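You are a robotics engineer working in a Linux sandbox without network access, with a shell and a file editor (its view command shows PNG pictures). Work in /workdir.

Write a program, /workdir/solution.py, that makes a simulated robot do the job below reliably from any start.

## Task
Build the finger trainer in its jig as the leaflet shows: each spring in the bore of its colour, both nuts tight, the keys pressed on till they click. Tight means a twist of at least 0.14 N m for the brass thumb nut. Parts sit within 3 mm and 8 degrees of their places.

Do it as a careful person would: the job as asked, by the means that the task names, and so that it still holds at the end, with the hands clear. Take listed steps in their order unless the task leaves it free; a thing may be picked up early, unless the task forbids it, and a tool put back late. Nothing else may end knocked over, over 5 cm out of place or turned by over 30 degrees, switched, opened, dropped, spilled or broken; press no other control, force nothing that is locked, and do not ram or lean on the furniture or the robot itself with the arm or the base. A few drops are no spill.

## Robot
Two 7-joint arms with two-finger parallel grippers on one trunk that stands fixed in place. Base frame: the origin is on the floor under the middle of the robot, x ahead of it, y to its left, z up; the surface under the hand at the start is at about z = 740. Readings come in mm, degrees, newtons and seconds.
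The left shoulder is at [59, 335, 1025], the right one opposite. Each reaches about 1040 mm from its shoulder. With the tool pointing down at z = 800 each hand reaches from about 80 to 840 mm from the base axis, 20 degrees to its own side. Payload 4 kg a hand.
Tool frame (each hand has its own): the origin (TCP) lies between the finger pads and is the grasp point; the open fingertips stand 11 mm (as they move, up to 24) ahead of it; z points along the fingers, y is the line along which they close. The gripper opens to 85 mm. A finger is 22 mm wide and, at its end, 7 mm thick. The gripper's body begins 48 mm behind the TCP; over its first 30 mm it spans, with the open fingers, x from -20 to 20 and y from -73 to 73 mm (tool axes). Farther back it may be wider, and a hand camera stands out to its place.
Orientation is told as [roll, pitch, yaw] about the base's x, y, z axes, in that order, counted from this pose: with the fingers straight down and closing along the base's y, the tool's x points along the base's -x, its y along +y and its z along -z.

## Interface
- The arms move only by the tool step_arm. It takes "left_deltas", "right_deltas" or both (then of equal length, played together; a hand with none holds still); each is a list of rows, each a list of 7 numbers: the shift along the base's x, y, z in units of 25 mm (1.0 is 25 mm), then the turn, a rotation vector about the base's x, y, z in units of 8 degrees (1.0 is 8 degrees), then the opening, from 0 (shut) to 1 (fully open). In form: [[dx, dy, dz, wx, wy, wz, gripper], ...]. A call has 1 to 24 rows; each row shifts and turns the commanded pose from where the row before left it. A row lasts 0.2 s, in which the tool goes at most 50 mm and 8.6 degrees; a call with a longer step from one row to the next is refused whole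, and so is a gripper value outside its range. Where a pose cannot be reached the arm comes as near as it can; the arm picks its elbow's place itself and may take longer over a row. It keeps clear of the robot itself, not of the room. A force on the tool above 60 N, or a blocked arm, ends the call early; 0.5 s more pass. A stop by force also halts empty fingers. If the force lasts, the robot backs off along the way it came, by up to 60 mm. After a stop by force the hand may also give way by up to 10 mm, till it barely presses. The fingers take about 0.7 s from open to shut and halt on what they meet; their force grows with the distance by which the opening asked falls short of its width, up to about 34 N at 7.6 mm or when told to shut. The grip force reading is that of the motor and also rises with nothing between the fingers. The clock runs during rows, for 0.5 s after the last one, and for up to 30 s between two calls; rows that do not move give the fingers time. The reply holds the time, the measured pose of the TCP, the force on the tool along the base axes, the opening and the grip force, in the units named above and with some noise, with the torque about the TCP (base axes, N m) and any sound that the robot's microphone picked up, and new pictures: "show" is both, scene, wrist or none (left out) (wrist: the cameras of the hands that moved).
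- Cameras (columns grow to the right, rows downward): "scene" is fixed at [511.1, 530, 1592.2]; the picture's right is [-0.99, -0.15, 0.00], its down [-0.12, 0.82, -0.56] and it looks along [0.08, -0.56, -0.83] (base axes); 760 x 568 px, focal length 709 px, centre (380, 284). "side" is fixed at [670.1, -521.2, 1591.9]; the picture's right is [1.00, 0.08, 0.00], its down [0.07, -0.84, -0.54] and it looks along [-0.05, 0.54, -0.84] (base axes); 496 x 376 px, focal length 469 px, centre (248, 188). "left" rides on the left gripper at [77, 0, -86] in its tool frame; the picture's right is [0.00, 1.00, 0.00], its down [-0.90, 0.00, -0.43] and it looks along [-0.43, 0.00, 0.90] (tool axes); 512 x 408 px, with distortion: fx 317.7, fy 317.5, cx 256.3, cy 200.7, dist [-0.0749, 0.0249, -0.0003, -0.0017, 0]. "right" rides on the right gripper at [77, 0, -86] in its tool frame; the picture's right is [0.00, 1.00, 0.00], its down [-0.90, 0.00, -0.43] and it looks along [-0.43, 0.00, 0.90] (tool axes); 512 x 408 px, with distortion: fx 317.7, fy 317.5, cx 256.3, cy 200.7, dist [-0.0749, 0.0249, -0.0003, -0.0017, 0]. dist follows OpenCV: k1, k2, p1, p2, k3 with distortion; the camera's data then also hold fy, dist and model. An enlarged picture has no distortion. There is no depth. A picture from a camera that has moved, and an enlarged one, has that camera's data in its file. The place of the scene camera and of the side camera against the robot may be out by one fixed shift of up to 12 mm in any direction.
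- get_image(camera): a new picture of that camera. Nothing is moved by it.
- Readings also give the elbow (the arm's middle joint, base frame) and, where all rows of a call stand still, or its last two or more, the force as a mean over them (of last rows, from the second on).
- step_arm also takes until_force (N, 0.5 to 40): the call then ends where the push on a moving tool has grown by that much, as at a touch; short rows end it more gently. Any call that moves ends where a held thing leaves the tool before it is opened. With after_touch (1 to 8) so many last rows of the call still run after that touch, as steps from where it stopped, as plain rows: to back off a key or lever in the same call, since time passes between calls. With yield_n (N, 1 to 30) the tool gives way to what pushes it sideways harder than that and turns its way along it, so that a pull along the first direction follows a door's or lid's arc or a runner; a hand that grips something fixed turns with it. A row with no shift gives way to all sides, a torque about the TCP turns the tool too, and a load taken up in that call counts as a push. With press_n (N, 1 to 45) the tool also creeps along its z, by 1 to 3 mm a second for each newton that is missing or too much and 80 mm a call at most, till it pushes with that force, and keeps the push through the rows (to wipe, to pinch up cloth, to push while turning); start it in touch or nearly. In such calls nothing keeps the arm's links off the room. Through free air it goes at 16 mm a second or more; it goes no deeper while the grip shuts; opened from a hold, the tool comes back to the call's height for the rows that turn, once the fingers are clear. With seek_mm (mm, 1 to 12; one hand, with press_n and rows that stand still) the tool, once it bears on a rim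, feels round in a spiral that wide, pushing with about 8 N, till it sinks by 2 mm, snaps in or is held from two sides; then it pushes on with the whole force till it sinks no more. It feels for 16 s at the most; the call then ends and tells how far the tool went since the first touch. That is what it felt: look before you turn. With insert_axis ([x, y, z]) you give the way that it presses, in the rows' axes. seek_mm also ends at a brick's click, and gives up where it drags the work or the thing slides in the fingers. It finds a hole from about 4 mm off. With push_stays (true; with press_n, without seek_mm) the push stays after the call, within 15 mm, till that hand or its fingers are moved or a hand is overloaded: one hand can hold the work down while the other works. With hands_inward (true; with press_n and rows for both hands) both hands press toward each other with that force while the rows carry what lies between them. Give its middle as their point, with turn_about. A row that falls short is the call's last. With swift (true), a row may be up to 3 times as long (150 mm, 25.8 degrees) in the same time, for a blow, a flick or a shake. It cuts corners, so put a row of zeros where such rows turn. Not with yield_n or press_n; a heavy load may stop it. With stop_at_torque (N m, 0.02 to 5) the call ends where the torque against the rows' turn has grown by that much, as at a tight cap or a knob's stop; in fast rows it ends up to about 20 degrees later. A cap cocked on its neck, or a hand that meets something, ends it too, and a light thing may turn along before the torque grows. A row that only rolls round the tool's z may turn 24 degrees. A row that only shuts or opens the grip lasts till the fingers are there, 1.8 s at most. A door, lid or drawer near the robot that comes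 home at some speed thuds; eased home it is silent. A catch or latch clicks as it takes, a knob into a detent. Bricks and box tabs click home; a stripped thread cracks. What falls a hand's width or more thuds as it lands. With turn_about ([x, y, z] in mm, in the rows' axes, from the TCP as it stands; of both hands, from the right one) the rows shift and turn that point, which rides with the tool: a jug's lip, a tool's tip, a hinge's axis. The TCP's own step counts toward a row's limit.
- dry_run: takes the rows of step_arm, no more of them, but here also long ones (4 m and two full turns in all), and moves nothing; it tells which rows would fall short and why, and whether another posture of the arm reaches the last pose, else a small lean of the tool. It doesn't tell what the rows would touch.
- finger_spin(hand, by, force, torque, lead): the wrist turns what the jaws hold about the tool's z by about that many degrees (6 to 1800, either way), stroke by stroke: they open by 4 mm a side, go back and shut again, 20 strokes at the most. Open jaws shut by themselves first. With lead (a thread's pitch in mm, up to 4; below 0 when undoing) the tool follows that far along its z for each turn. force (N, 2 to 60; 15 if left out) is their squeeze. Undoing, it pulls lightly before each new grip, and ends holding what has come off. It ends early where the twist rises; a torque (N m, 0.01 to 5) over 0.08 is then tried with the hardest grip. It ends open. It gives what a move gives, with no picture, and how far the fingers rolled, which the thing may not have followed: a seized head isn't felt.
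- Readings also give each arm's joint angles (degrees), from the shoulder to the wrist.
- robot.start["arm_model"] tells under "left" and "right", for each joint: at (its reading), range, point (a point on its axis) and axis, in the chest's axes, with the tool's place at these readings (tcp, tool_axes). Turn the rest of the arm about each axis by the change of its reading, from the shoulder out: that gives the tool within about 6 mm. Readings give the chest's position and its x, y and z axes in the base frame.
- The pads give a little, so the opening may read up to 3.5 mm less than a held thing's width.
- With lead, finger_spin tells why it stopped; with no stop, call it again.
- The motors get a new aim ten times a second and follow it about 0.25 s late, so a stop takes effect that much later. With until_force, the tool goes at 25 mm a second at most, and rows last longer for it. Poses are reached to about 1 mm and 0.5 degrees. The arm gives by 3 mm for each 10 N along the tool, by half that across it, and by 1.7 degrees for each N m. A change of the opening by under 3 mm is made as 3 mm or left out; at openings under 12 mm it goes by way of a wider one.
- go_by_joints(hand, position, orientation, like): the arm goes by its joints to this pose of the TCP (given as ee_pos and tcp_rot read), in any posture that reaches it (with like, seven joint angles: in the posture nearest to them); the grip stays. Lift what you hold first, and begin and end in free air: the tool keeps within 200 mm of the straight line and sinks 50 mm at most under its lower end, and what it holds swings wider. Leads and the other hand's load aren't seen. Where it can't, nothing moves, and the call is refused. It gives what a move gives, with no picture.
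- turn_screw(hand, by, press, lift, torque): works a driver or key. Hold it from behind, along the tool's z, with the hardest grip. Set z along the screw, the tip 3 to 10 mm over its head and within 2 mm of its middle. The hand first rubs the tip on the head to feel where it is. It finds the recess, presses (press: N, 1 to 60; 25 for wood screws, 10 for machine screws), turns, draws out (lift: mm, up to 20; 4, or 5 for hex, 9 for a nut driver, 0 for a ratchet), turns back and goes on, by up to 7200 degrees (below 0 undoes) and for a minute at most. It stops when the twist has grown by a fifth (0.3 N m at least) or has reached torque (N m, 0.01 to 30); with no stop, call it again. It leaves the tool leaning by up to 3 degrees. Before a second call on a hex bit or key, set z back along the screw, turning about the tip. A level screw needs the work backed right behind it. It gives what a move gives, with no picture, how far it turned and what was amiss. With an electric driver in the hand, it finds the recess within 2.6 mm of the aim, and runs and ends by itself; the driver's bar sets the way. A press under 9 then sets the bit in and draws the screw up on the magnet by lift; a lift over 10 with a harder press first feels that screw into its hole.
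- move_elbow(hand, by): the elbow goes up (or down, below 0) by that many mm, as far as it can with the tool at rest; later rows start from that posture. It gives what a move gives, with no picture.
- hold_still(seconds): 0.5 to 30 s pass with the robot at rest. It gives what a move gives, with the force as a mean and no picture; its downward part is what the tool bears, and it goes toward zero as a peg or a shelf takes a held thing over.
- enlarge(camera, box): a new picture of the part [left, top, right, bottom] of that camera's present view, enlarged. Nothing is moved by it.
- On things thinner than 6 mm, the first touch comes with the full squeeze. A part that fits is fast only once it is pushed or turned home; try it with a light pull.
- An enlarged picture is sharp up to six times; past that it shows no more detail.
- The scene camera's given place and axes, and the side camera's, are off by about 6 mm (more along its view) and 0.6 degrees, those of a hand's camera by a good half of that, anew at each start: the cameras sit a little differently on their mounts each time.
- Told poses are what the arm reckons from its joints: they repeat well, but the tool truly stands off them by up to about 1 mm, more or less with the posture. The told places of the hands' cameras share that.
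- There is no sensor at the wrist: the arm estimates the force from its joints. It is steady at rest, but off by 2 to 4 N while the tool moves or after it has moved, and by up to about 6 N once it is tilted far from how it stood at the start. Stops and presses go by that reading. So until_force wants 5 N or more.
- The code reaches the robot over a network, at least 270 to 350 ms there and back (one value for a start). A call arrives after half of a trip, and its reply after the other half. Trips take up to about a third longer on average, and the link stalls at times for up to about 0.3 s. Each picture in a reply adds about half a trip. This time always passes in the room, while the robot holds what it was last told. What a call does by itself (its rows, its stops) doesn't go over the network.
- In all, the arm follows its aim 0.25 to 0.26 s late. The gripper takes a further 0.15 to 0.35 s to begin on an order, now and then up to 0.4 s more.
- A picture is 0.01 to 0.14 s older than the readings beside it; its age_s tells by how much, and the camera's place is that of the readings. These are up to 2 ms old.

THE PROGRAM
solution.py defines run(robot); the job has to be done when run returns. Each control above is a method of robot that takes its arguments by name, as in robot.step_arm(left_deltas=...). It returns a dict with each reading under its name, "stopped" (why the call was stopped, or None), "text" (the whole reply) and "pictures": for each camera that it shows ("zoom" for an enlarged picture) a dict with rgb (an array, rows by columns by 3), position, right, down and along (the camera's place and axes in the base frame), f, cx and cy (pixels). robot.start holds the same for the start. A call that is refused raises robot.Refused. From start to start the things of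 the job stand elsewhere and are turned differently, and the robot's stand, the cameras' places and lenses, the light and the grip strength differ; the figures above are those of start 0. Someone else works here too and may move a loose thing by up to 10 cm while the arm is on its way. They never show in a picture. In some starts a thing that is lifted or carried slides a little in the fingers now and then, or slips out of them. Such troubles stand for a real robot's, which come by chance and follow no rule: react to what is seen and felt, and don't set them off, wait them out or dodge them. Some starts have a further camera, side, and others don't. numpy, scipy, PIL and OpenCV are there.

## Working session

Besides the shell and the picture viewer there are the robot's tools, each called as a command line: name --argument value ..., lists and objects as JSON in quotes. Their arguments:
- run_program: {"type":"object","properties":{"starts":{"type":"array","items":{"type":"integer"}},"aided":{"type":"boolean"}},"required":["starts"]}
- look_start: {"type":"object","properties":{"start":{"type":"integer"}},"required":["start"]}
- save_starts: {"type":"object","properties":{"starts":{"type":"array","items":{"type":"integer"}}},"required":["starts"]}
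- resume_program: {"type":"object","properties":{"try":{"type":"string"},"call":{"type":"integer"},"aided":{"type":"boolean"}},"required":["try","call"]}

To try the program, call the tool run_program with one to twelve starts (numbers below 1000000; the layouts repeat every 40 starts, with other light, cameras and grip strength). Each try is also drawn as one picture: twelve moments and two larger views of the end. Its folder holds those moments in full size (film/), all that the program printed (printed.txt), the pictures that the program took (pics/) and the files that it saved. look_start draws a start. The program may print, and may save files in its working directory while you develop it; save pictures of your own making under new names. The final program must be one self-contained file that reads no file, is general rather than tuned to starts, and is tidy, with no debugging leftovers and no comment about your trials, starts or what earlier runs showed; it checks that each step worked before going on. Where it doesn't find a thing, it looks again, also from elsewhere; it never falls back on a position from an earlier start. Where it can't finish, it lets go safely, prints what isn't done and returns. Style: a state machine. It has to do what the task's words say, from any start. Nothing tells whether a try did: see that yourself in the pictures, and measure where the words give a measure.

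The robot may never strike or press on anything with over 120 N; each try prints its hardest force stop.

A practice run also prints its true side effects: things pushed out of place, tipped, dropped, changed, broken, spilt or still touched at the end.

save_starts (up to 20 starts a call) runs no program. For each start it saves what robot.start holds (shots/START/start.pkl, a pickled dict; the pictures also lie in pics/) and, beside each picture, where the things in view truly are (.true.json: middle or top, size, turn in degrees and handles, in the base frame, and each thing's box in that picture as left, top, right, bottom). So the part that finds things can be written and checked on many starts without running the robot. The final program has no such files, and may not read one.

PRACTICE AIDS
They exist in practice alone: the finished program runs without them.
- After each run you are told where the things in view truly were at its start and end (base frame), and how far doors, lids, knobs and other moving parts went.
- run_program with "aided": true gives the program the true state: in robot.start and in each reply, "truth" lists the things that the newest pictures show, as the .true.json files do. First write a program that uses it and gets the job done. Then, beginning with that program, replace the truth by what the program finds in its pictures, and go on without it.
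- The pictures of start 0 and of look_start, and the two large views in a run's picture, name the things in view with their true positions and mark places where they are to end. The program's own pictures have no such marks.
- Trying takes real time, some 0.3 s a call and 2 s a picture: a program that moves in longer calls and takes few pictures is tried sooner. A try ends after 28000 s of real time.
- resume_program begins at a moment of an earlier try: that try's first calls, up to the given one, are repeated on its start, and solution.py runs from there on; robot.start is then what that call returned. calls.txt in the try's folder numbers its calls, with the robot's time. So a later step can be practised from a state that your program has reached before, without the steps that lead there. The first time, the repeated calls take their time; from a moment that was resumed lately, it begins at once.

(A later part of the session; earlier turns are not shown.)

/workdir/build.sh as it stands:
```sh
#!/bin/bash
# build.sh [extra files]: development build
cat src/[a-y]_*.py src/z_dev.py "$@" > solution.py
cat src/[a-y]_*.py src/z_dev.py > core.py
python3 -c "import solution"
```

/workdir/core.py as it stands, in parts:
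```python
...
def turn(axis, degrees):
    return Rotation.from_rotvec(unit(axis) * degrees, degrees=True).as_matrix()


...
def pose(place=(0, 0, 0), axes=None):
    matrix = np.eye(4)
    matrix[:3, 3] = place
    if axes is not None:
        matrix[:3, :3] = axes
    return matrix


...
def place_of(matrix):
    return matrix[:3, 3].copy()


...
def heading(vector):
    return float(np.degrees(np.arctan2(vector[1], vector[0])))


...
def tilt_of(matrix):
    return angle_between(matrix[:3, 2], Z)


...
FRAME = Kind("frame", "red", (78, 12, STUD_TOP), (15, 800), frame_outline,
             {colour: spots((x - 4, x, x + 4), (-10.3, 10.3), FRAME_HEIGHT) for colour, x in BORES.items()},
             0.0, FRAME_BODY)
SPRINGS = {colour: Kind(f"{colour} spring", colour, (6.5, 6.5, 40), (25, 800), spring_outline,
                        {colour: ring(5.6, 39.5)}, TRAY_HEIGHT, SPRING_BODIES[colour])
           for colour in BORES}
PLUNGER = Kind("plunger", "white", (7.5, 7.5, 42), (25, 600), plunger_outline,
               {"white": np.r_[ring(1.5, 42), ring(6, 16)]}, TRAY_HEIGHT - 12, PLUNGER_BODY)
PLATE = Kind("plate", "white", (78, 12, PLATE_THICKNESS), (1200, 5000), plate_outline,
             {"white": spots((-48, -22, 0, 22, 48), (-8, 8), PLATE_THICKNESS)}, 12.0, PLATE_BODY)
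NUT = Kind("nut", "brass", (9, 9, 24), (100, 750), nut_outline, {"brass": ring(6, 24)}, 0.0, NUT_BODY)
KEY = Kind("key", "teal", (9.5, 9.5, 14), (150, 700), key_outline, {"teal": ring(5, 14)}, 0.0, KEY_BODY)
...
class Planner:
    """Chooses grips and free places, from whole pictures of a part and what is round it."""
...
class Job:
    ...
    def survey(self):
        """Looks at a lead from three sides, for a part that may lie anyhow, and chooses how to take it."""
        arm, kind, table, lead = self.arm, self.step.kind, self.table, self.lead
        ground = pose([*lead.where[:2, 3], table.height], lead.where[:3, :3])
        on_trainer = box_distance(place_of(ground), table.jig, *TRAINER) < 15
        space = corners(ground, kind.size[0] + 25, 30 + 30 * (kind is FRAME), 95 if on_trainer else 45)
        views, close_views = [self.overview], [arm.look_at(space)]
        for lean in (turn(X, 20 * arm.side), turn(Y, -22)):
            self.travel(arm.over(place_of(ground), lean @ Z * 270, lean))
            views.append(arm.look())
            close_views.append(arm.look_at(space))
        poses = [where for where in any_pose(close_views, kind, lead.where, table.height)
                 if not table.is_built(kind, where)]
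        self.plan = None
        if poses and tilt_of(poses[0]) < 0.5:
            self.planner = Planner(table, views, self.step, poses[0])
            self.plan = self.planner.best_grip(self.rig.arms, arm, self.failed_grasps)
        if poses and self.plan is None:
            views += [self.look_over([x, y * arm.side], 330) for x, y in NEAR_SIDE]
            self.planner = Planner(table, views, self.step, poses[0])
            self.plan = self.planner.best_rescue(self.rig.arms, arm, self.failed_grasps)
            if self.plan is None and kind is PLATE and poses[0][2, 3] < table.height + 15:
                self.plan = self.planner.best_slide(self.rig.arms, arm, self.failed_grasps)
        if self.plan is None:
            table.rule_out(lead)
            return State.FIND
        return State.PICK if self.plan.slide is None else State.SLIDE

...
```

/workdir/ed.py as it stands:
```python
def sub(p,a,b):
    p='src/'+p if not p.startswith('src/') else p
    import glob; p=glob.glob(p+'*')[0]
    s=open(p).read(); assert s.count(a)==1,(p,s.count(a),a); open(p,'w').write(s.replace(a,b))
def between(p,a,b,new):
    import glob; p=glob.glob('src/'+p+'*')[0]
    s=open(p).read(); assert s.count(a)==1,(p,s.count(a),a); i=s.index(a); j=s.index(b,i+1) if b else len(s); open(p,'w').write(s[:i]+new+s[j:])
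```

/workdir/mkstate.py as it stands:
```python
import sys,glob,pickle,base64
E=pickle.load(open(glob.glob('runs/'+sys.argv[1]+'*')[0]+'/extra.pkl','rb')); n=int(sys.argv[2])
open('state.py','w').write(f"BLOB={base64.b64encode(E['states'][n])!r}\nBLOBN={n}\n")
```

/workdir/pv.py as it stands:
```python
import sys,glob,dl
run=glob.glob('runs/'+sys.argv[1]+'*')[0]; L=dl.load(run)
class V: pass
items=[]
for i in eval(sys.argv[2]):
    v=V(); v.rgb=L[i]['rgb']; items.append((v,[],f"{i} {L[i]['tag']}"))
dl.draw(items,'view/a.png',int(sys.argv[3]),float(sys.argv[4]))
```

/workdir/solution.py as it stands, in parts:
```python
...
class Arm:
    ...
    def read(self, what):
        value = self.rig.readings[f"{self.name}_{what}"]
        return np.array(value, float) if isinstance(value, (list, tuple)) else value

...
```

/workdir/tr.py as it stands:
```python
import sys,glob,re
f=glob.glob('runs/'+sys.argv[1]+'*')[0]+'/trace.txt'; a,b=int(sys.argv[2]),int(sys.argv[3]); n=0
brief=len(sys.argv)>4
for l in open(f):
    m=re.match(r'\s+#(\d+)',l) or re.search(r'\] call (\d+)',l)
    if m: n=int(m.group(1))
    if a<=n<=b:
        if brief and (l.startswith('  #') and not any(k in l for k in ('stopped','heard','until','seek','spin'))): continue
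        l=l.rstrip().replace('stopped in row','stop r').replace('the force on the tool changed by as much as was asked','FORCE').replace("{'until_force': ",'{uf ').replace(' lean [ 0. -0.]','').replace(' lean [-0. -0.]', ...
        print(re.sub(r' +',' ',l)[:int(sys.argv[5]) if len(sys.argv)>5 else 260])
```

```bash
cd /workdir; python3 tr.py 060_start3088 222 262 b 230 | head -60; echo ======; python3 tr.py 060_start3091 200 275 b 200 | grep -v "^ fit.*q0.[0-4]" | head -70
```

```text
NEXT_STEP [put on the guide plate] call 222 t=326
FIND [put on the nut at the square end] call 222 t=326
SEARCH [put on the nut at the square end] call 222 t=326
FIND [put on the nut at the square end] call 224 t=328
SEARCH [put on the nut at the square end] call 224 t=328
FIND [put on the nut at the square end] call 226 t=330
 fit66 pic75 nut [ 771.12 -260.55 740.44] yaw 0.0 q0.91 marks 1.00
 plan None [ 771.12 -260.55 740.44] yaw -105.0 tilt 0 rest None w 18.2 32 crowd 0.0 right [-105. -24. -0.] flip 0 stretch 679 cpu 0.1
PICK [put on the nut at the square end] call 229 t=333
 fit67 pic76 nut [ 770.61 -256.27 740.44] yaw -105.0 q0.00 marks 0.00
 TRUTH [([751, -321, 749], -22, 90), ([599, -265, 752], -69, 0)]
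FIND [put on the nut at the square end] call 231 t=336
FIND [put on the nut at the square end] call 233 t=339
 fit68 pic79 nut [ 749.87 -325.69 740.5 ] yaw -0.0 q0.46 marks 0.92
SURVEY [put on the nut at the square end] call 236 t=341
 fit69 pic82 any_pose lead [ 751.55 -321.03 740.5 ] [([751.4, -321.9, 749.2], 90), ([751.4, -321.9, 749.2], 90), ([751.4, -321.9, 749.2], 90)]
 plan None [ 746.88 -333.01 749.19] yaw -112.3 lean [21.8 53. ] tilt 90 rest 90 w 18.2 32.2 crowd 0.0 right [-112.31 -8. 0. ] flip None stretch 678 cpu 4.7
 TRUTH [([751, -321, 749], -22, 90), ([599, -265, 752], -69, 0)]
PICK [put on the nut at the square end] call 247 t=357
 fit70 pic87 outline [ 746.97 -333.02 749.06] yaw -112.2 lean [21.7 53. ] q0.81
 #250 364.3 r 8x [ -0.2 0.4 -31.7] {uf 8} -> [752.8, -318.3, 766.8] [0, 8.1, -112.4] F[1.2, -0.6, 1.1] w31.9 J[-5, 67, -8, 46, 0, 65, 70] E[445, -370, 1191]
 TRUTH [([751, -321, 781], -22, 90), ([599, -265, 752], -69, 0)]
SET_DOWN [put on the nut at the square end] call 252 t=367
 #256 377.2 r 4x [-0.1 -0. -8.9] {uf 6} -> [670.9, -272.7, 766.8] [-0.2, 8, 89.9] F[-1.9, -1, 5] w17.7 J[24, 60, 32, 67, -22, 60, -85] E[400, -189, 1229]
FIND [put on the nut at the square end] call 258 t=380
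 fit71 pic89 nut [ 669.65 -277.61 740.49] yaw -0.0 q0.46 marks 0.83
SURVEY [put on the nut at the square end] call 262 t=388
======
INSERT [put a plunger on the blue spring] call 201 t=339
 #204 345.0 l 6x [ 0. 0. -17.7] {uf 7} -> [699.9, -27.7, 838.5] [0.1, 17.9, 89.7] F[-0.2, 0.7, 2.6] w7.6 J[15, 68, -28, 35, 10, 72, 63] E[438, 232, 1182]
 held at [ 0.76 0.02 35.19]
 TRUTH [([602, 309, 765], -117, 0), ([580, 265, 765], -117, 0), ([558, 220, 765], -117, 0), ([700, -33, 807], 164, 0)]
RELEASE [put a plunger on the blue spring] call 204 t=345
CHECK [put a plunger on the blue spring] call 206 t=349
 fit47 pic71 plunger [699.33 -34.43 787.46] yaw -90.3 q0.98 marks 1.00
 TRUTH [([602, 309, 765], -117, 0), ([580, 265, 765], -117, 0), ([558, 220, 765], -117, 0), ([700, -33, 807], 164, 0)]
NEXT_STEP [put a plunger on the blue spring] call 207 t=349
FIND [put a plunger on the green spring] call 207 t=349
FIND [put a plunger on the green spring] call 209 t=352
SURVEY [put a plunger on the green spring] call 211 t=354
 fit48 pic76 any_pose lead [731.43 105.93 741.3 ] []
 TRUTH [([602, 309, 765], -117, 0), ([580, 265, 765], -117, 0), ([558, 220, 765], -117, 0), ([700, -33, 807], 164, 0)]
FIND [put a plunger on the green spring] call 218 t=361
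SURVEY [put a plunger on the green spring] call 220 t=369
 fit49 pic82 any_pose lead [667.91 106.1 741.3 ] []
 TRUTH [([602, 309, 765], -117, 0), ([580, 265, 765], -117, 0), ([558, 220, 765], -117, 0), ([700, -33, 807], 164, 0)]
FIND [put a plunger on the green spring] call 227 t=376
FIND [put a plunger on the green spring] call 229 t=384
SURVEY [put a plunger on the green spring] call 232 t=391
 fit50 pic89 any_pose lead [ 731.81 -108.22 741.3 ] []
 TRUTH [([602, 309, 765], -117, 0), ([580, 265, 765], -117, 0), ([558, 220, 765], -117, 0), ([700, -33, 807], 164, 0)]
FIND [put a plunger on the green spring] call 239 t=397
FIND [put a plunger on the green spring] call 242 t=410
SURVEY [put a plunger on the green spring] call 244 t=412
 fit51 pic96 any_pose lead [910.18 -15.94 741.3 ] []
 TRUTH [([602, 309, 765], -117, 0), ([580, 265, 765], -117, 0), ([558, 220, 765], -117, 0), ([700, -33, 807], 164, 0)]
FIND [put a plunger on the green spring] call 251 t=418
FIND [put a plunger on the green spring] call 254 t=432
FIND [put a plunger on the green spring] call 257 t=439
SURVEY [put a plunger on the green spring] call 259 t=441
 fit52 pic104 any_pose lead [954.54 160.97 741.3 ] []
 TRUTH [([602, 309, 765], -117, 0), ([580, 265, 765], -117, 0), ([558, 220, 765], -117, 0), ([700, -33, 807], 164, 0)]
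FIND [put a plunger on the green spring] call 266 t=448
SURVEY [put a plunger on the green spring] call 268 t=456
 fit53 pic110 any_pose lead [602.19 308.13 745.3 ] [([602.3, 307.9, 765.4], 0), ([602.3, 307.9, 765.4], 0), ([602.3, 307.9, 765.4], 0)]
 plan None [602.32 307.89 744.4 ] yaw 91.8 tilt 0 rest None w 7.6 24 crowd 0.0 left [ 91.76 -18. 0. ] flip 180 stretch 545 cpu 5.3
 TRUTH [([602, 309, 765], -117, 0), ([580, 265, 765], -117, 0), ([558, 220, 765], -117, 0), ([700, -33, 807], 164, 0)]
PICK [put a plunger on the green spring] call 275 t=463
```

```bash
cd /workdir; python3 tr.py 060_start3088 224 234 | cut -c1-230; echo; python3 tr.py 060_start3032 400 412 | cut -c1-230; echo; grep -n "def any_pose" -A62 src/e_parts.py; grep -n "def refit" -A22 src/e_parts.py; grep -n "^class Kind" -A50 src/e_parts.py src/d_shapes.py | head -90
```

```text
FIND [put on the nut at the square end] call 224 t=328
SEARCH [put on the nut at the square end] call 224 t=328
 #225 330.5 r 6x [ 0. -169.9 0.1] -> [687.6, -287, 961.4] [-0.2, 18.2, -90.2] F[0.6, -0.1, 0.3] w36.9 J[-11, 50, -16, 48, -6, 83, 91] E[377, -396, 1294]
FIND [put on the nut at the square end] call 226 t=330
 #227 332.8 r 4x [ 52.9 -52.3 -39.8] -> [740.9, -338.7, 921.9] [-0.2, 18.1, -90.1] F[-0.8, -0.7, 0] w36.9 J[-12, 64, -15, 26, -5, 92, 95] E[428, -412, 1211]
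 fit66 pic75 nut [ 771.12 -260.55 740.44] yaw 0.0 q0.91 marks 1.00
 plan None [ 771.12 -260.55 740.44] yaw -105.0 tilt 0 rest None w 18.2 32 crowd 0.0 right [-105. -24. -0.] flip 0 stretch 679 cpu 0.1
PICK [put on the nut at the square end] call 229 t=333
 #230 335.9 r 7x [ 28.4 71. -114.7] -> [769, -267.9, 806.8] [-0.1, 24.3, -105.1] F[1.6, 1.1, 1.6] w31.9 J[-10, 67, -16, 44, -10, 66, 83] E[439, -404, 1191]
 fit67 pic76 nut [ 770.61 -256.27 740.44] yaw -105.0 q0.00 marks 0.00
 TRUTH [([751, -321, 749], -22, 90), ([599, -265, 752], -69, 0)]
FIND [put on the nut at the square end] call 231 t=336
 #232 338.7 r 7x [-28. -68.7 114.7] -> [741.9, -337, 922.8] [0, 17.9, -89.8] F[0.8, -0.3, 0.5] w31.9 J[-12, 64, -15, 26, -4, 92, 95] E[429, -411, 1211]
FIND [put on the nut at the square end] call 233 t=339
 #234 340.8 r 3x [-11.8 -61.7 -0.2] -> [729.4, -398.3, 921.9] [-0.1, 17.9, -89.8] F[3.4, -0.6, 0.7] w31.9 J[-17, 64, -15, 26, -4, 94, 100] E[420, -444, 1211]
 fit68 pic79 nut [ 749.87 -325.69 740.5 ] yaw -0.0 q0.46 marks 0.92

 #400 964.1 r 5x [-110.3 -35.3 6.8] -> [590.3, -61.3, 914.1] [20.8, 16.8, -83.6] F[-0.3, 1, -0.8] w31.7 J[0, 36, -34, 96, 23, 29, 51] E[303, -337, 1368]
 fit103 pic125 built [699.91 -1.59 751.68] yaw -89.3 q0.96
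 fit104 pic126 key [700.03 -12.22 821.77] yaw -89.3 q1.00
 TRUTH [([700, 11, 827], -57, 0), ([680, -285, 747], -114, 0), ([700, 33, 827], -82, 0), ([700, -11, 827], -57, 1)]
NEXT_STEP [press on the key over the green spring] call 402 t=964
FIND [press on the key over the blue spring] call 402 t=964
 #403 968.2 r 11x [ 89.4 -304.2 6.9] -> [679.2, -365.5, 920.1] [-0.2, 18.1, -90.1] F[-0.6, 0.2, -1.1] w31.7 J[-27, 57, -41, 51, 16, 81, 88] E[370, -493, 1258]
 fit105 pic128 key [ 680.47 -285.86 741.09] yaw -0.0 q0.98 marks 1.00
 plan None [ 680.47 -285.86 741.09] yaw -90.0 tilt 0 rest None w 18.8 32 crowd 0.0 right [-90. -18. 0.] flip 0 stretch 626 cpu 0.1
PICK [press on the key over the blue spring] call 405 t=968
 #406 971.4 r 7x [ 0.9 73.6 -120.1] -> [680.1, -292.1, 801.3] [-0.2, 18, -90.1] F[-0.4, 1.1, -1.3] w31.7 J[-22, 63, -40, 63, 19, 63, 82] E[405, -475, 1218]
 fit106 pic129 key [ 684.47 -283.86 741.09] yaw -90.0 q0.00 marks 0.00
 TRUTH [([700, 11, 827], -57, 0), ([600, -249, 747], -114, 0), ([700, 33, 827], -82, 0), ([700, -11, 827], -57, 1)]
FIND [press on the key over the blue spring] call 407 t=971
 #408 974.2 r 7x [ -0.8 -73.5 120.2] -> [679, -365.5, 921] [-0.1, 18.1, -90.1] F[-0.6, 1, -0.5] w31.7 J[-27, 57, -41, 51, 16, 80, 88] E[370, -493, 1258]
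FIND [press on the key over the blue spring] call 409 t=974
 #410 976.4 r 4x [-80.8 35.8 0. ] -> [598.5, -330, 921.2] [-0.1, 18, -90.1] F[0.6, 0, -1] w31.7 J[-33, 47, -45, 76, 14, 68, 83] E[311, -502, 1316]
 fit107 pic132 key [ 600.23 -250.03 741.09] yaw -0.0 q0.98 marks 1.00
 plan None [ 600.23 -250.03 741.09] yaw -90.0 tilt 0 rest None w 18.8 32 crowd 0.0 right [-90. -18. 0.] flip 0 stretch 544 cpu 0.1
PICK [press on the key over the blue spring] call 412 t=976

333:def any_pose(views, kind, lead, table_height):
334-    """Poses near a lead that fit views of a part from several sides, the best first."""
335-    miss, fits = colour_miss(views, kind.body), []
336-    starts = rough_poses(kind, lead, miss)
337-    if not kind.long and not kind.body.coiled:
338-        starts += lying_poses(kind, np.r_[apply(starts[0], kind.middle)[:2], table_height], miss)
339-    if not kind.long:
340-        starts.append(best_match(views[0], kind.outline, lead, pose_grid(lead, lead, (0, 14, 0.7), (1, 14, 0.7)), 0.6))
341-    for _ in range(3):
342-        for start in starts:
343-            fits += [(quality - miss(where[None])[0] / 5, quality - miss(where[None], 0)[0] / 5, where)
344-                     for where, quality in fits_near(views, kind, start, table_height)]
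345-        fits.sort(key=lambda fit: -fit[0])
346-        if fits[0][1] > 0.75:
347-            break
348-        starts = [fits[0][2] @ pose((X if kind.long else Z) * slide) for slide in (-2.5, 0, 2.5)]
349-    return [by_its_bore(views, kind, where) for _, merit, where in fits if merit > (0.25 if kind.body.coiled else 0.4)]
350-
351-
352-def rise_seen(view, outline, guess):
353-    """How far over a pose a thing stands, by a view from the side; None if it doesn't show."""
354-    found = best_match(view, outline, guess, pose_grid(guess, guess, (0, 1.6, 0.4), (2, 8, 0.4)))
355-    where, quality = fit_outline([(view, outline)], found, [1, 0.1, 3, 0, 0, 0])
356-    return where[2, 3] - guess[2, 3] if quality > 0.5 else None
357-
358-
359-def hold_seen(view, step, waist, hold):
360-    """How a part sits in the fingers, in which it may have slid; None if it doesn't show."""
361-    outline, guess = step.kind.outline, view.tool @ hold
362-    pivot = guess @ pose(waist)
363-    where, quality = fit_outline([(view, outline)], guess, step.grip.play, pivot, (2.5, 1.8, 1.2, 0.8, 0.5, 0.4))
364-    if quality < 0.7 or norm(apply(where, waist) - place_of(pivot)) > 1.2:
365-        slides = pose_grid(guess, pose(place_of(pivot), view.tool[:3, :3]), (0, 7, 0.7), (2, 9, 1.5), (4, 21, 1.5))
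366-        slid, fit = fit_outline([(view, outline)], best_match(view, outline, guess, slides, 0.5),
367-                                np.multiply(step.grip.play, 2), pivot, (1.8, 1.2, 0.8, 0.5, 0.4))
368-        if fit > quality - 0.03:
369-            where, quality = slid, fit
370-    return inverse(view.tool) @ where if quality > 0.5 else None
371-
372-
373-class Table:
374-    """What has been seen on the table."""
375-
376-    def __init__(self):
377-        self.height = TOLD_TABLE_HEIGHT
378-        self.jig = self.work = None
379-        self.leads, self.false_leads = [], []
380-        self.built = []         # the parts that are on, each as its kind and its pose
381-        self.upset = set()      # the kinds of which a part may have fallen
382-
383-    def set_jig(self, where):
384-        self.jig = self.work = where
385-        self.height = where[2, 3] - JIG_FLOOR
386-        self.leads = []
387-
388-    def solids(self):
389-        """Boxes round the jig and what has been built in it."""
390-        boxes = [(self.jig, *JIG_BASE), (self.jig, *JIG_BLOCK)]
391-        for kind, where in self.built:
392-            if kind is FRAME:
393-                boxes += [(where, *kind.size[:2], FRAME_HEIGHT),
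394-                          *((where @ pose(x * X), 8, 8, STUD_TOP) for x in (STUD_X, -STUD_X))]
395-            else:
254:def refit(views, kind, guess, spread):
255-    """Fits the outline of a part that may lie anyhow; the spread is in the base's axes."""
256-    reaches = (4.0, 3.0) * kind.long + (2.0, 1.5, 1.0, 0.7, 0.5, 0.4)
257-    return fit_outline([(view, kind.body.outline) for view in views], guess, spread,
258-                       pose(apply(guess, kind.middle)), reaches)
259-
260-
261-def other_end_up(kind, where):
262-    return where @ pose(Z * kind.size[2], turn(X, 180))
263-
264-
265-def spun_level(kind, where):
266-    """The same pose, with a round part turned about its own axis till its y is level."""
267-    if kind.long:
268-        return where
269-    if kind.body.coiled and tilt_of(where) > 90:
270-        where = other_end_up(kind, where)
271-    return pose(place_of(where), turn(Z, heading(where[:3, 2])) @ turn(Y, tilt_of(where)))
272-
273-
274-def rough_poses(kind, lead, miss):
275-    """A few unlike poses near a lead at which the part's skin fills its colours."""
276-    middle = np.concatenate(list(kind.body.skin.values()))[:, 0].mean(0)
src/e_parts.py:8:class Kind:
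src/e_parts.py-9-    """How a thing is known in a picture."""
src/e_parts.py-10-    name: str
src/e_parts.py-11-    colour: str
src/e_parts.py-12-    size: tuple                 # half length, half width, height
src/e_parts.py-13-    areas: tuple                # least and most mm² of its colour
src/e_parts.py-14-    outline: Callable
src/e_parts.py-15-    marks: dict                 # points on it that show a colour
src/e_parts.py-16-    raised: float = 0.0         # how far its tray or its rest holds it over the table
src/e_parts.py-17-    body: Body | None = None
src/e_parts.py-18-
src/e_parts.py-19-    @property
src/e_parts.py-20-    def long(self):
src/e_parts.py-21-        return self.size[0] > self.size[1]
src/e_parts.py-22-
src/e_parts.py-23-    @property
src/e_parts.py-24-    def middle(self):
src/e_parts.py-25-        return Z * self.size[2] / 2
src/e_parts.py-26-
src/e_parts.py-27-    def box(self, where):
src/e_parts.py-28-        return corners(where, *self.size)
src/e_parts.py-29-
src/e_parts.py-30-    def resting(self, place, yaw, tilt):
src/e_parts.py-31-        """The pose in which it rests at that tilt, with its middle over a place on the table."""
src/e_parts.py-32-        axes = turn(Z, yaw) @ turn(self.body.hinge, tilt)
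src/e_parts.py-33-        return pose(place + Z * self.body.rests[tilt], axes) @ pose(-self.middle)
src/e_parts.py-34-
src/e_parts.py-35-    def screen(self, where):
src/e_parts.py-36-        """The box that the part fills, with a little margin, as it hides things from a camera."""
src/e_parts.py-37-        far = np.add(self.size, 1.0)
src/e_parts.py-38-        return where, (-far[0], -far[1], -1.0), far
src/e_parts.py-39-
src/e_parts.py-40-
src/e_parts.py-41-@dataclass(frozen=True, eq=False)
src/e_parts.py-42-class Pinch:
src/e_parts.py-43-    """One way of setting the fingers on a part."""
src/e_parts.py-44-    angles: tuple       # the tool's attitude against the part
src/e_parts.py-45-    x: float            # where along the part
src/e_parts.py-46-    cost: float
src/e_parts.py-47-
src/e_parts.py-48-
src/e_parts.py-49-@dataclass(frozen=True, eq=False)
src/e_parts.py-50-class Clasp:
src/e_parts.py-51-    """One way of setting the fingers on a part that has fallen."""
src/e_parts.py-52-    across: np.ndarray      # the part's axis along which they close
src/e_parts.py-53-    width: float            # as the jaws read it
src/e_parts.py-54-    bearing: np.ndarray     # twelve points midway between where the pads may bear
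src/e_parts.py-55-    cost: float = 0.0
src/e_parts.py-56-    floor: float = -np.inf  # under this height the part is wider, so the pads stay over it
src/e_parts.py-57-
src/e_parts.py-58-
```

```bash
cd /workdir; python3 pv.py 060_start3088 "[74,76,77,78]" 2 1
```

```text
(no output)
```

View /workdir/view/a.png

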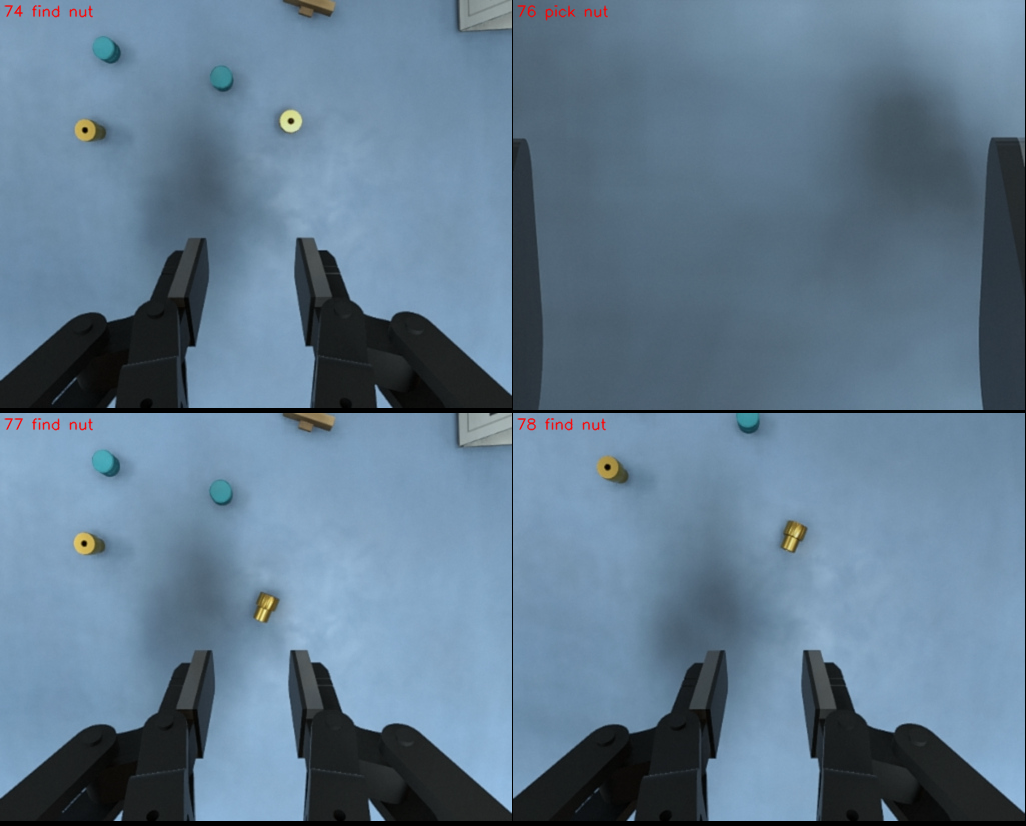

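```bash
cd /workdir; sed -n 274,332p src/e_parts.py
```

```text
def rough_poses(kind, lead, miss):
    """A few unlike poses near a lead at which the part's skin fills its colours."""
    middle = np.concatenate(list(kind.body.skin.values()))[:, 0].mean(0)
    if kind.long:
        turns = [lead[:3, :3] @ turn(X, roll) for roll in ((0, 60, -60, 100, -100) if kind is FRAME else (0, 30, -30))]
    else:
        turns = [np.eye(3), turn(X, 180)] + [turn(Z, yaw) @ turn(X, tilt) for yaw in range(0, 360, 30)
                                             for tilt in (50, 90, 130)]
    poses = np.array([pose(place_of(lead) + Z * height, axes) @ pose(-middle) for axes in turns for height in (5, 45)])
    sizes = np.r_[1, 1, 1, 3, [np.degrees(1 / max(kind.size))] * 2]
    for step in np.repeat([6, 4, 2.5, 1.5, 0.8], 5):
        moves = [pose(middle) @ small_pose(step * sizes * way) @ pose(-middle)
                 for way in np.r_[[STILL], np.eye(6), -np.eye(6)]]
        tries = poses[:, None] @ np.array(moves)
        costs = miss(tries.reshape(-1, 4, 4)).reshape(len(poses), -1)
        poses = tries[np.arange(len(poses)), costs.argmin(1)]
    unlike = []
    for where in poses[np.argsort(costs.min(1))]:
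        if all(angle_between(where[:3, 2], other[:3, 2]) > 20 or norm(apply(where, middle) - apply(other, middle)) > 5
               for other in unlike):
            unlike.append(where)
    return [spun_level(kind, where) for where in unlike[:8]]


def lying_poses(kind, place, miss):
    """The poses near a place at which a round part that lies on the table fills its colour best."""
    tilt = min(kind.body.rests, key=lambda tilt: abs(tilt - 90))
    options = []
    for yaw in range(0, 360, 15):
        grid = pose_grid(kind.resting(place, yaw, tilt), pose(place), (0, 9, 1), (1, 9, 1))
        costs = miss(grid)
        options.append((costs.min(), grid[costs.argmin()]))
    return [where for _, where in sorted(options, key=lambda option: option[0])[:6]]


def fits_near(views, kind, rough, table_height):
    """Two fits from a rough pose, with their qualities: a free one, and a likelier one that rests on the level."""
    where, quality = refit(views, kind, rough, [2, 2, 2, 6, 6, 6])
    where = spun_level(kind, where)
    yaw = heading(where[:3, :3] @ kind.body.hinge) - heading(kind.body.hinge)
    tilt = min(kind.body.rests,
               key=lambda tilt: angle_between(turn(Z, yaw) @ turn(kind.body.hinge, tilt) @ Z, where[:3, 2]))
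    ground, rise = apply(where, kind.middle) - Z * kind.body.rests[tilt], 2.0
    if ground[2] < table_height + 3:
        ground[2], rise = table_height, 0.3
    at_rest, quality_at_rest = refit(views, kind, kind.resting(ground, yaw, tilt), [2, 2, rise, 0, 0, 6])
    return [(where, quality), (at_rest, quality_at_rest + 0.08)]


def by_its_bore(views, kind, where):
    """A standing key's ends look alike but for the dark bore in its foot; this tells which is up."""
    if kind is not KEY or abs(where[2, 2]) < 0.9:
        return where
    upright = where if where[2, 2] > 0 else other_end_up(kind, where)
    middle, round_it = (sum(view.sample(view.smooth, view.project(apply(upright, ring(radius, kind.size[2])))).mean()
                            for view in views) for radius in (2.5, 6.5))
    return other_end_up(kind, upright) if middle < 0.8 * round_it else upright
```

```bash
cd /workdir; python3 - <<'E'
from ed import *
sub('g_', '''        if poses and tilt_of(poses[0]) < 0.5:
            self.planner = Planner(table, views, self.step, poses[0])
''', '''        if poses and np.radians(tilt_of(poses[0])) * max(kind.size) < 0.7:
            upright = pose(place_of(poses[0]), turn(Z, heading(poses[0][:3, 0])))
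            self.planner = Planner(table, views, self.step, upright)
''')
E
python3 mkstate.py 060_start3049 464; ./build.sh state.py; python3 -c "
from core import *
for k in (FRAME,PLATE,KEY,NUT,PLUNGER,SPRINGS['red']): print(k.name,k.size,np.degrees(.7/max(k.size)).round(2))"
```

```text
frame (78, 12, 70.0) 0.51
plate (78, 12, 6.0) 0.51
key (9.5, 9.5, 14) 2.86
nut (9, 9, 24) 1.67
plunger (7.5, 7.5, 42) 0.95
red spring (6.5, 6.5, 40) 1.0
```

resume_program --try "060_start3049" --call 464 --aided true

```text
start 3049: the program ran to its end; ended at 1160 s after 32 calls; force stops 0; side effects: none; picture: runs/061_start3049/film.png
truly, at the start (base frame, mm): black trainer frame middle [783.0, 171.0, 775.0], turned -105.0 degrees; silver guide plate middle [819.0, -23.0, 755.0], turned -105.0 degrees; yellow spring middle [596.0, 140.0, 776.0], turned -127.0 degrees; white plunger middle [614.0, 252.0, 765.0], turned -127.0 degrees; red spring middle [657.0, 220.0, 776.0], turned -127.0 degrees; white plunger middle [584.0, 212.0, 765.0], turned -127.0 degrees; green spring middle [566.0, 100.0, 776.0], turned -127.0 degrees; white plunger middle [553.0, 172.0, 765.0], turned -127.0 degrees; blue spring middle [627.0, 180.0, 776.0], turned -127.0 degrees; white plunger middle [523.0, 132.0, 765.0], turned -127.0 degrees; teal finger key middle [561.0, -168.0, 747.0], turned -54.0 degrees; teal finger key middle [649.0, -201.0, 747.0], turned -118.0 degrees; teal finger key middle [757.0, -181.0, 747.0], turned -113.0 degrees; teal finger key middle [615.0, -115.0, 747.0], turned -58.0 degrees; brass thumb nut middle [641.0, -313.0, 752.0], turned -55.0 degrees; brass thumb nut middle [687.0, -340.0, 752.0], turned -75.0 degrees
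truly, at the end (base frame, mm): black trainer frame middle [700.0, -1.0, 785.0], turned -90.0 degrees; silver guide plate middle [700.0, 0.0, 806.0], turned -90.0 degrees; yellow spring middle [699.0, 33.0, 778.0], turned -129.0 degrees; white plunger middle [700.0, 33.0, 807.0], turned -130.0 degrees; red spring middle [699.0, 11.0, 778.0], turned -130.0 degrees; white plunger middle [700.0, 11.0, 807.0], turned -130.0 degrees; green spring middle [700.0, -11.0, 778.0], turned -129.0 degrees; white plunger middle [700.0, -11.0, 807.0], turned -129.0 degrees; blue spring middle [700.0, -33.0, 778.0], turned -128.0 degrees; white plunger middle [700.0, -33.0, 807.0], turned -130.0 degrees; teal finger key middle [700.0, -11.0, 827.0], turned -50.0 degrees; teal finger key middle [700.0, 11.0, 827.0], turned -115.0 degrees; teal finger key middle [700.0, -33.0, 827.0], turned 14.0 degrees; teal finger key middle [700.0, 33.0, 827.0], turned -58.0 degrees; brass thumb nut middle [699.0, 65.0, 821.0], turned -66.0 degrees; brass thumb nut middle [700.0, -67.0, 821.0], turned -83.0 degrees
The finger trainer is built.
 | sim 1160s real 88s calls 496
```

```bash
cd /workdir; cat src/[a-y]_*.py > solution.py; python3 -c "import solution; print('import ok')"; awk 'length>120' solution.py | wc -l; wc -l solution.py; grep -n "truth\|pickle\|open(\|print(\|BLOB\|tweak\|imwrite\|sleep" solution.py; grep -n "#" solution.py | grep -v "# ----" | cut -c1-160; python3 - <<'E'
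import ast,re
s=open('solution.py').read(); t=ast.parse(s); names=set()
for n in ast.walk(t):
    if isinstance(n,(ast.FunctionDef,ast.ClassDef)): names.add(n.name)
    if isinstance(n,ast.Name) and isinstance(n.ctx,ast.Store): names.add(n.id)
    if isinstance(n,ast.alias): names.add(n.asname or n.name)
print('unused:',[n for n in names if len(re.findall(r'\b'+re.escape(n)+r'\b',s))<2])
E
```

```text
import ok
0
2188 solution.py
2175:        print(f"Stopped: {self.trouble}. Not done:", "; ".join(step.text for step in self.to_do))
2183:            print("The finger trainer is built.")
30:# Geometry.  Lengths are in mm, angles in degrees, poses are 4 x 4 matrices.
154:# Pictures, and the fitting of outlines to them
176:# Colours are told against the table's mat, which cancels light and colour cast.
177:# The arguments are logarithms: red over green, blue over green, and brightness.
412:# An arm with its gripper and its camera
418:WIDEST_WRIST = 570.0        # keeps the forearm over the table, and off what stands beside it
422:PARKED_JOINTS = np.array([-44.0, 30, -44, 98, 3, 61, 92])    # with the elbow up and outward
460:        self.offset = np.zeros(3)       # from the told TCP to the one that goes with the pictures
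467:    # Readings
482:    # Reach
515:    # Motion
629:    # Camera
697:# The parts' shapes.  Each has its origin in the middle of its foot and z up;
698:# the x of the long ones points to the round end.  The jig's origin is on the
699:# floor of its pocket.  An outline gives the edges that show from a place.
844:    near = 0.4 if norm(eye[:2]) > 9.5 else 13.0     # from straight above, the top hides the foot
853:    skin: dict          # for each colour, points with the way they face (zero: every way)
854:    rests: dict         # the tilts at which it may rest on the table, each with its middle's height
855:    hinge: np.ndarray   # the one of its axes that stays level as it tips over
856:    coiled: bool = False    # its ends are alike, and its broken edges tell less than how it fills its colour
925:# The kinds of part, and the leaflet's steps
933:    size: tuple                 # half length, half width, height
934:    areas: tuple                # least and most mm² of its colour
936:    marks: dict                 # points on it that show a colour
937:    raised: float = 0.0         # how far its tray or its rest holds it over the table
965:    angles: tuple       # the tool's attitude against the part
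966:    x: float            # where along the part
973:    across: np.ndarray      # the part's axis along which they close
974:    width: float            # as the jaws read it
975:    bearing: np.ndarray     # twelve points midway between where the pads may bear
977:    floor: float = -np.inf  # under this height the part is wider, so the pads stay over it
983:    waist: float        # the height that comes between the pads
984:    lowest: float       # the height of the pads' lowest corner
985:    width: float        # as the jaws read it
986:    squeeze: float      # the opening asked for
987:    opening: float      # on the way to it and from it; wider than what it goes on, which must not be caught
988:    alike: tuple        # turns about its upright that leave it the same
991:    play: tuple = (1, 0.5, 1, 0.5, 3, 0)    # how far it may shift and turn in the fingers, in its own axes
997:    entry: float            # where it first meets what it goes on
998:    height: float           # where it comes to rest when it is put on
999:    base: Callable          # the outline of what it goes on
1000:    base_height: float      # of that outline's origin
1002:    standoffs: tuple        # from where both may show: away from the camera, toward the robot
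1003:    fitted: Callable        # its own outline once it is on
1035:ROLL_COSTS = {0: 0, 5: 2.5, 9: 4.5, 12: 6, 15: 7.5, 18: 12, 21: 28}     # rolled far, the upper pad barely bears
1082:# Finding things
1301:        self.built = []         # the parts that are on, each as its kind and its pose
1302:        self.upset = set()      # the kinds of which a part may have fallen
1366:        most = 1.8 if kind in self.upset else 1.0       # a fallen part may touch one of its colour
1408:# Choosing a grip
1426:    part: np.ndarray            # where the part is
1427:    waist: np.ndarray           # its point between the pads
1428:    hold: np.ndarray            # the part in the tool's axes
1429:    flip: float | None = None   # its turn against the frame; None if it has to be set down and taken anew
1430:    rest: float | None = None   # for a fallen part, the tilt at which it is to be set down
1431:    gap: float = 0.0            # how far over the table it is then let go, if the fingers reach lower than it
1432:    slide: np.ndarray | None = None     # its move over the table, if it is to be slid and not gripped
1522:    # A part that stands upright
1548:    # A part that has fallen
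1651:# The state machine
1655:LOOKOUT_ROUNDS = ((690, 330), (570, 300), (740, 260))     # x of the camera, and its height over the table
1657:NEAR_SIDE = ((520, 150), (520, 0))      # the stretch of table on which fallen parts are stood up
1660:PUSH_PITCH = -3.0               # just enough for the reach; more would cock the key
1713:    # What the states share
1889:    # The states
unused: []
```

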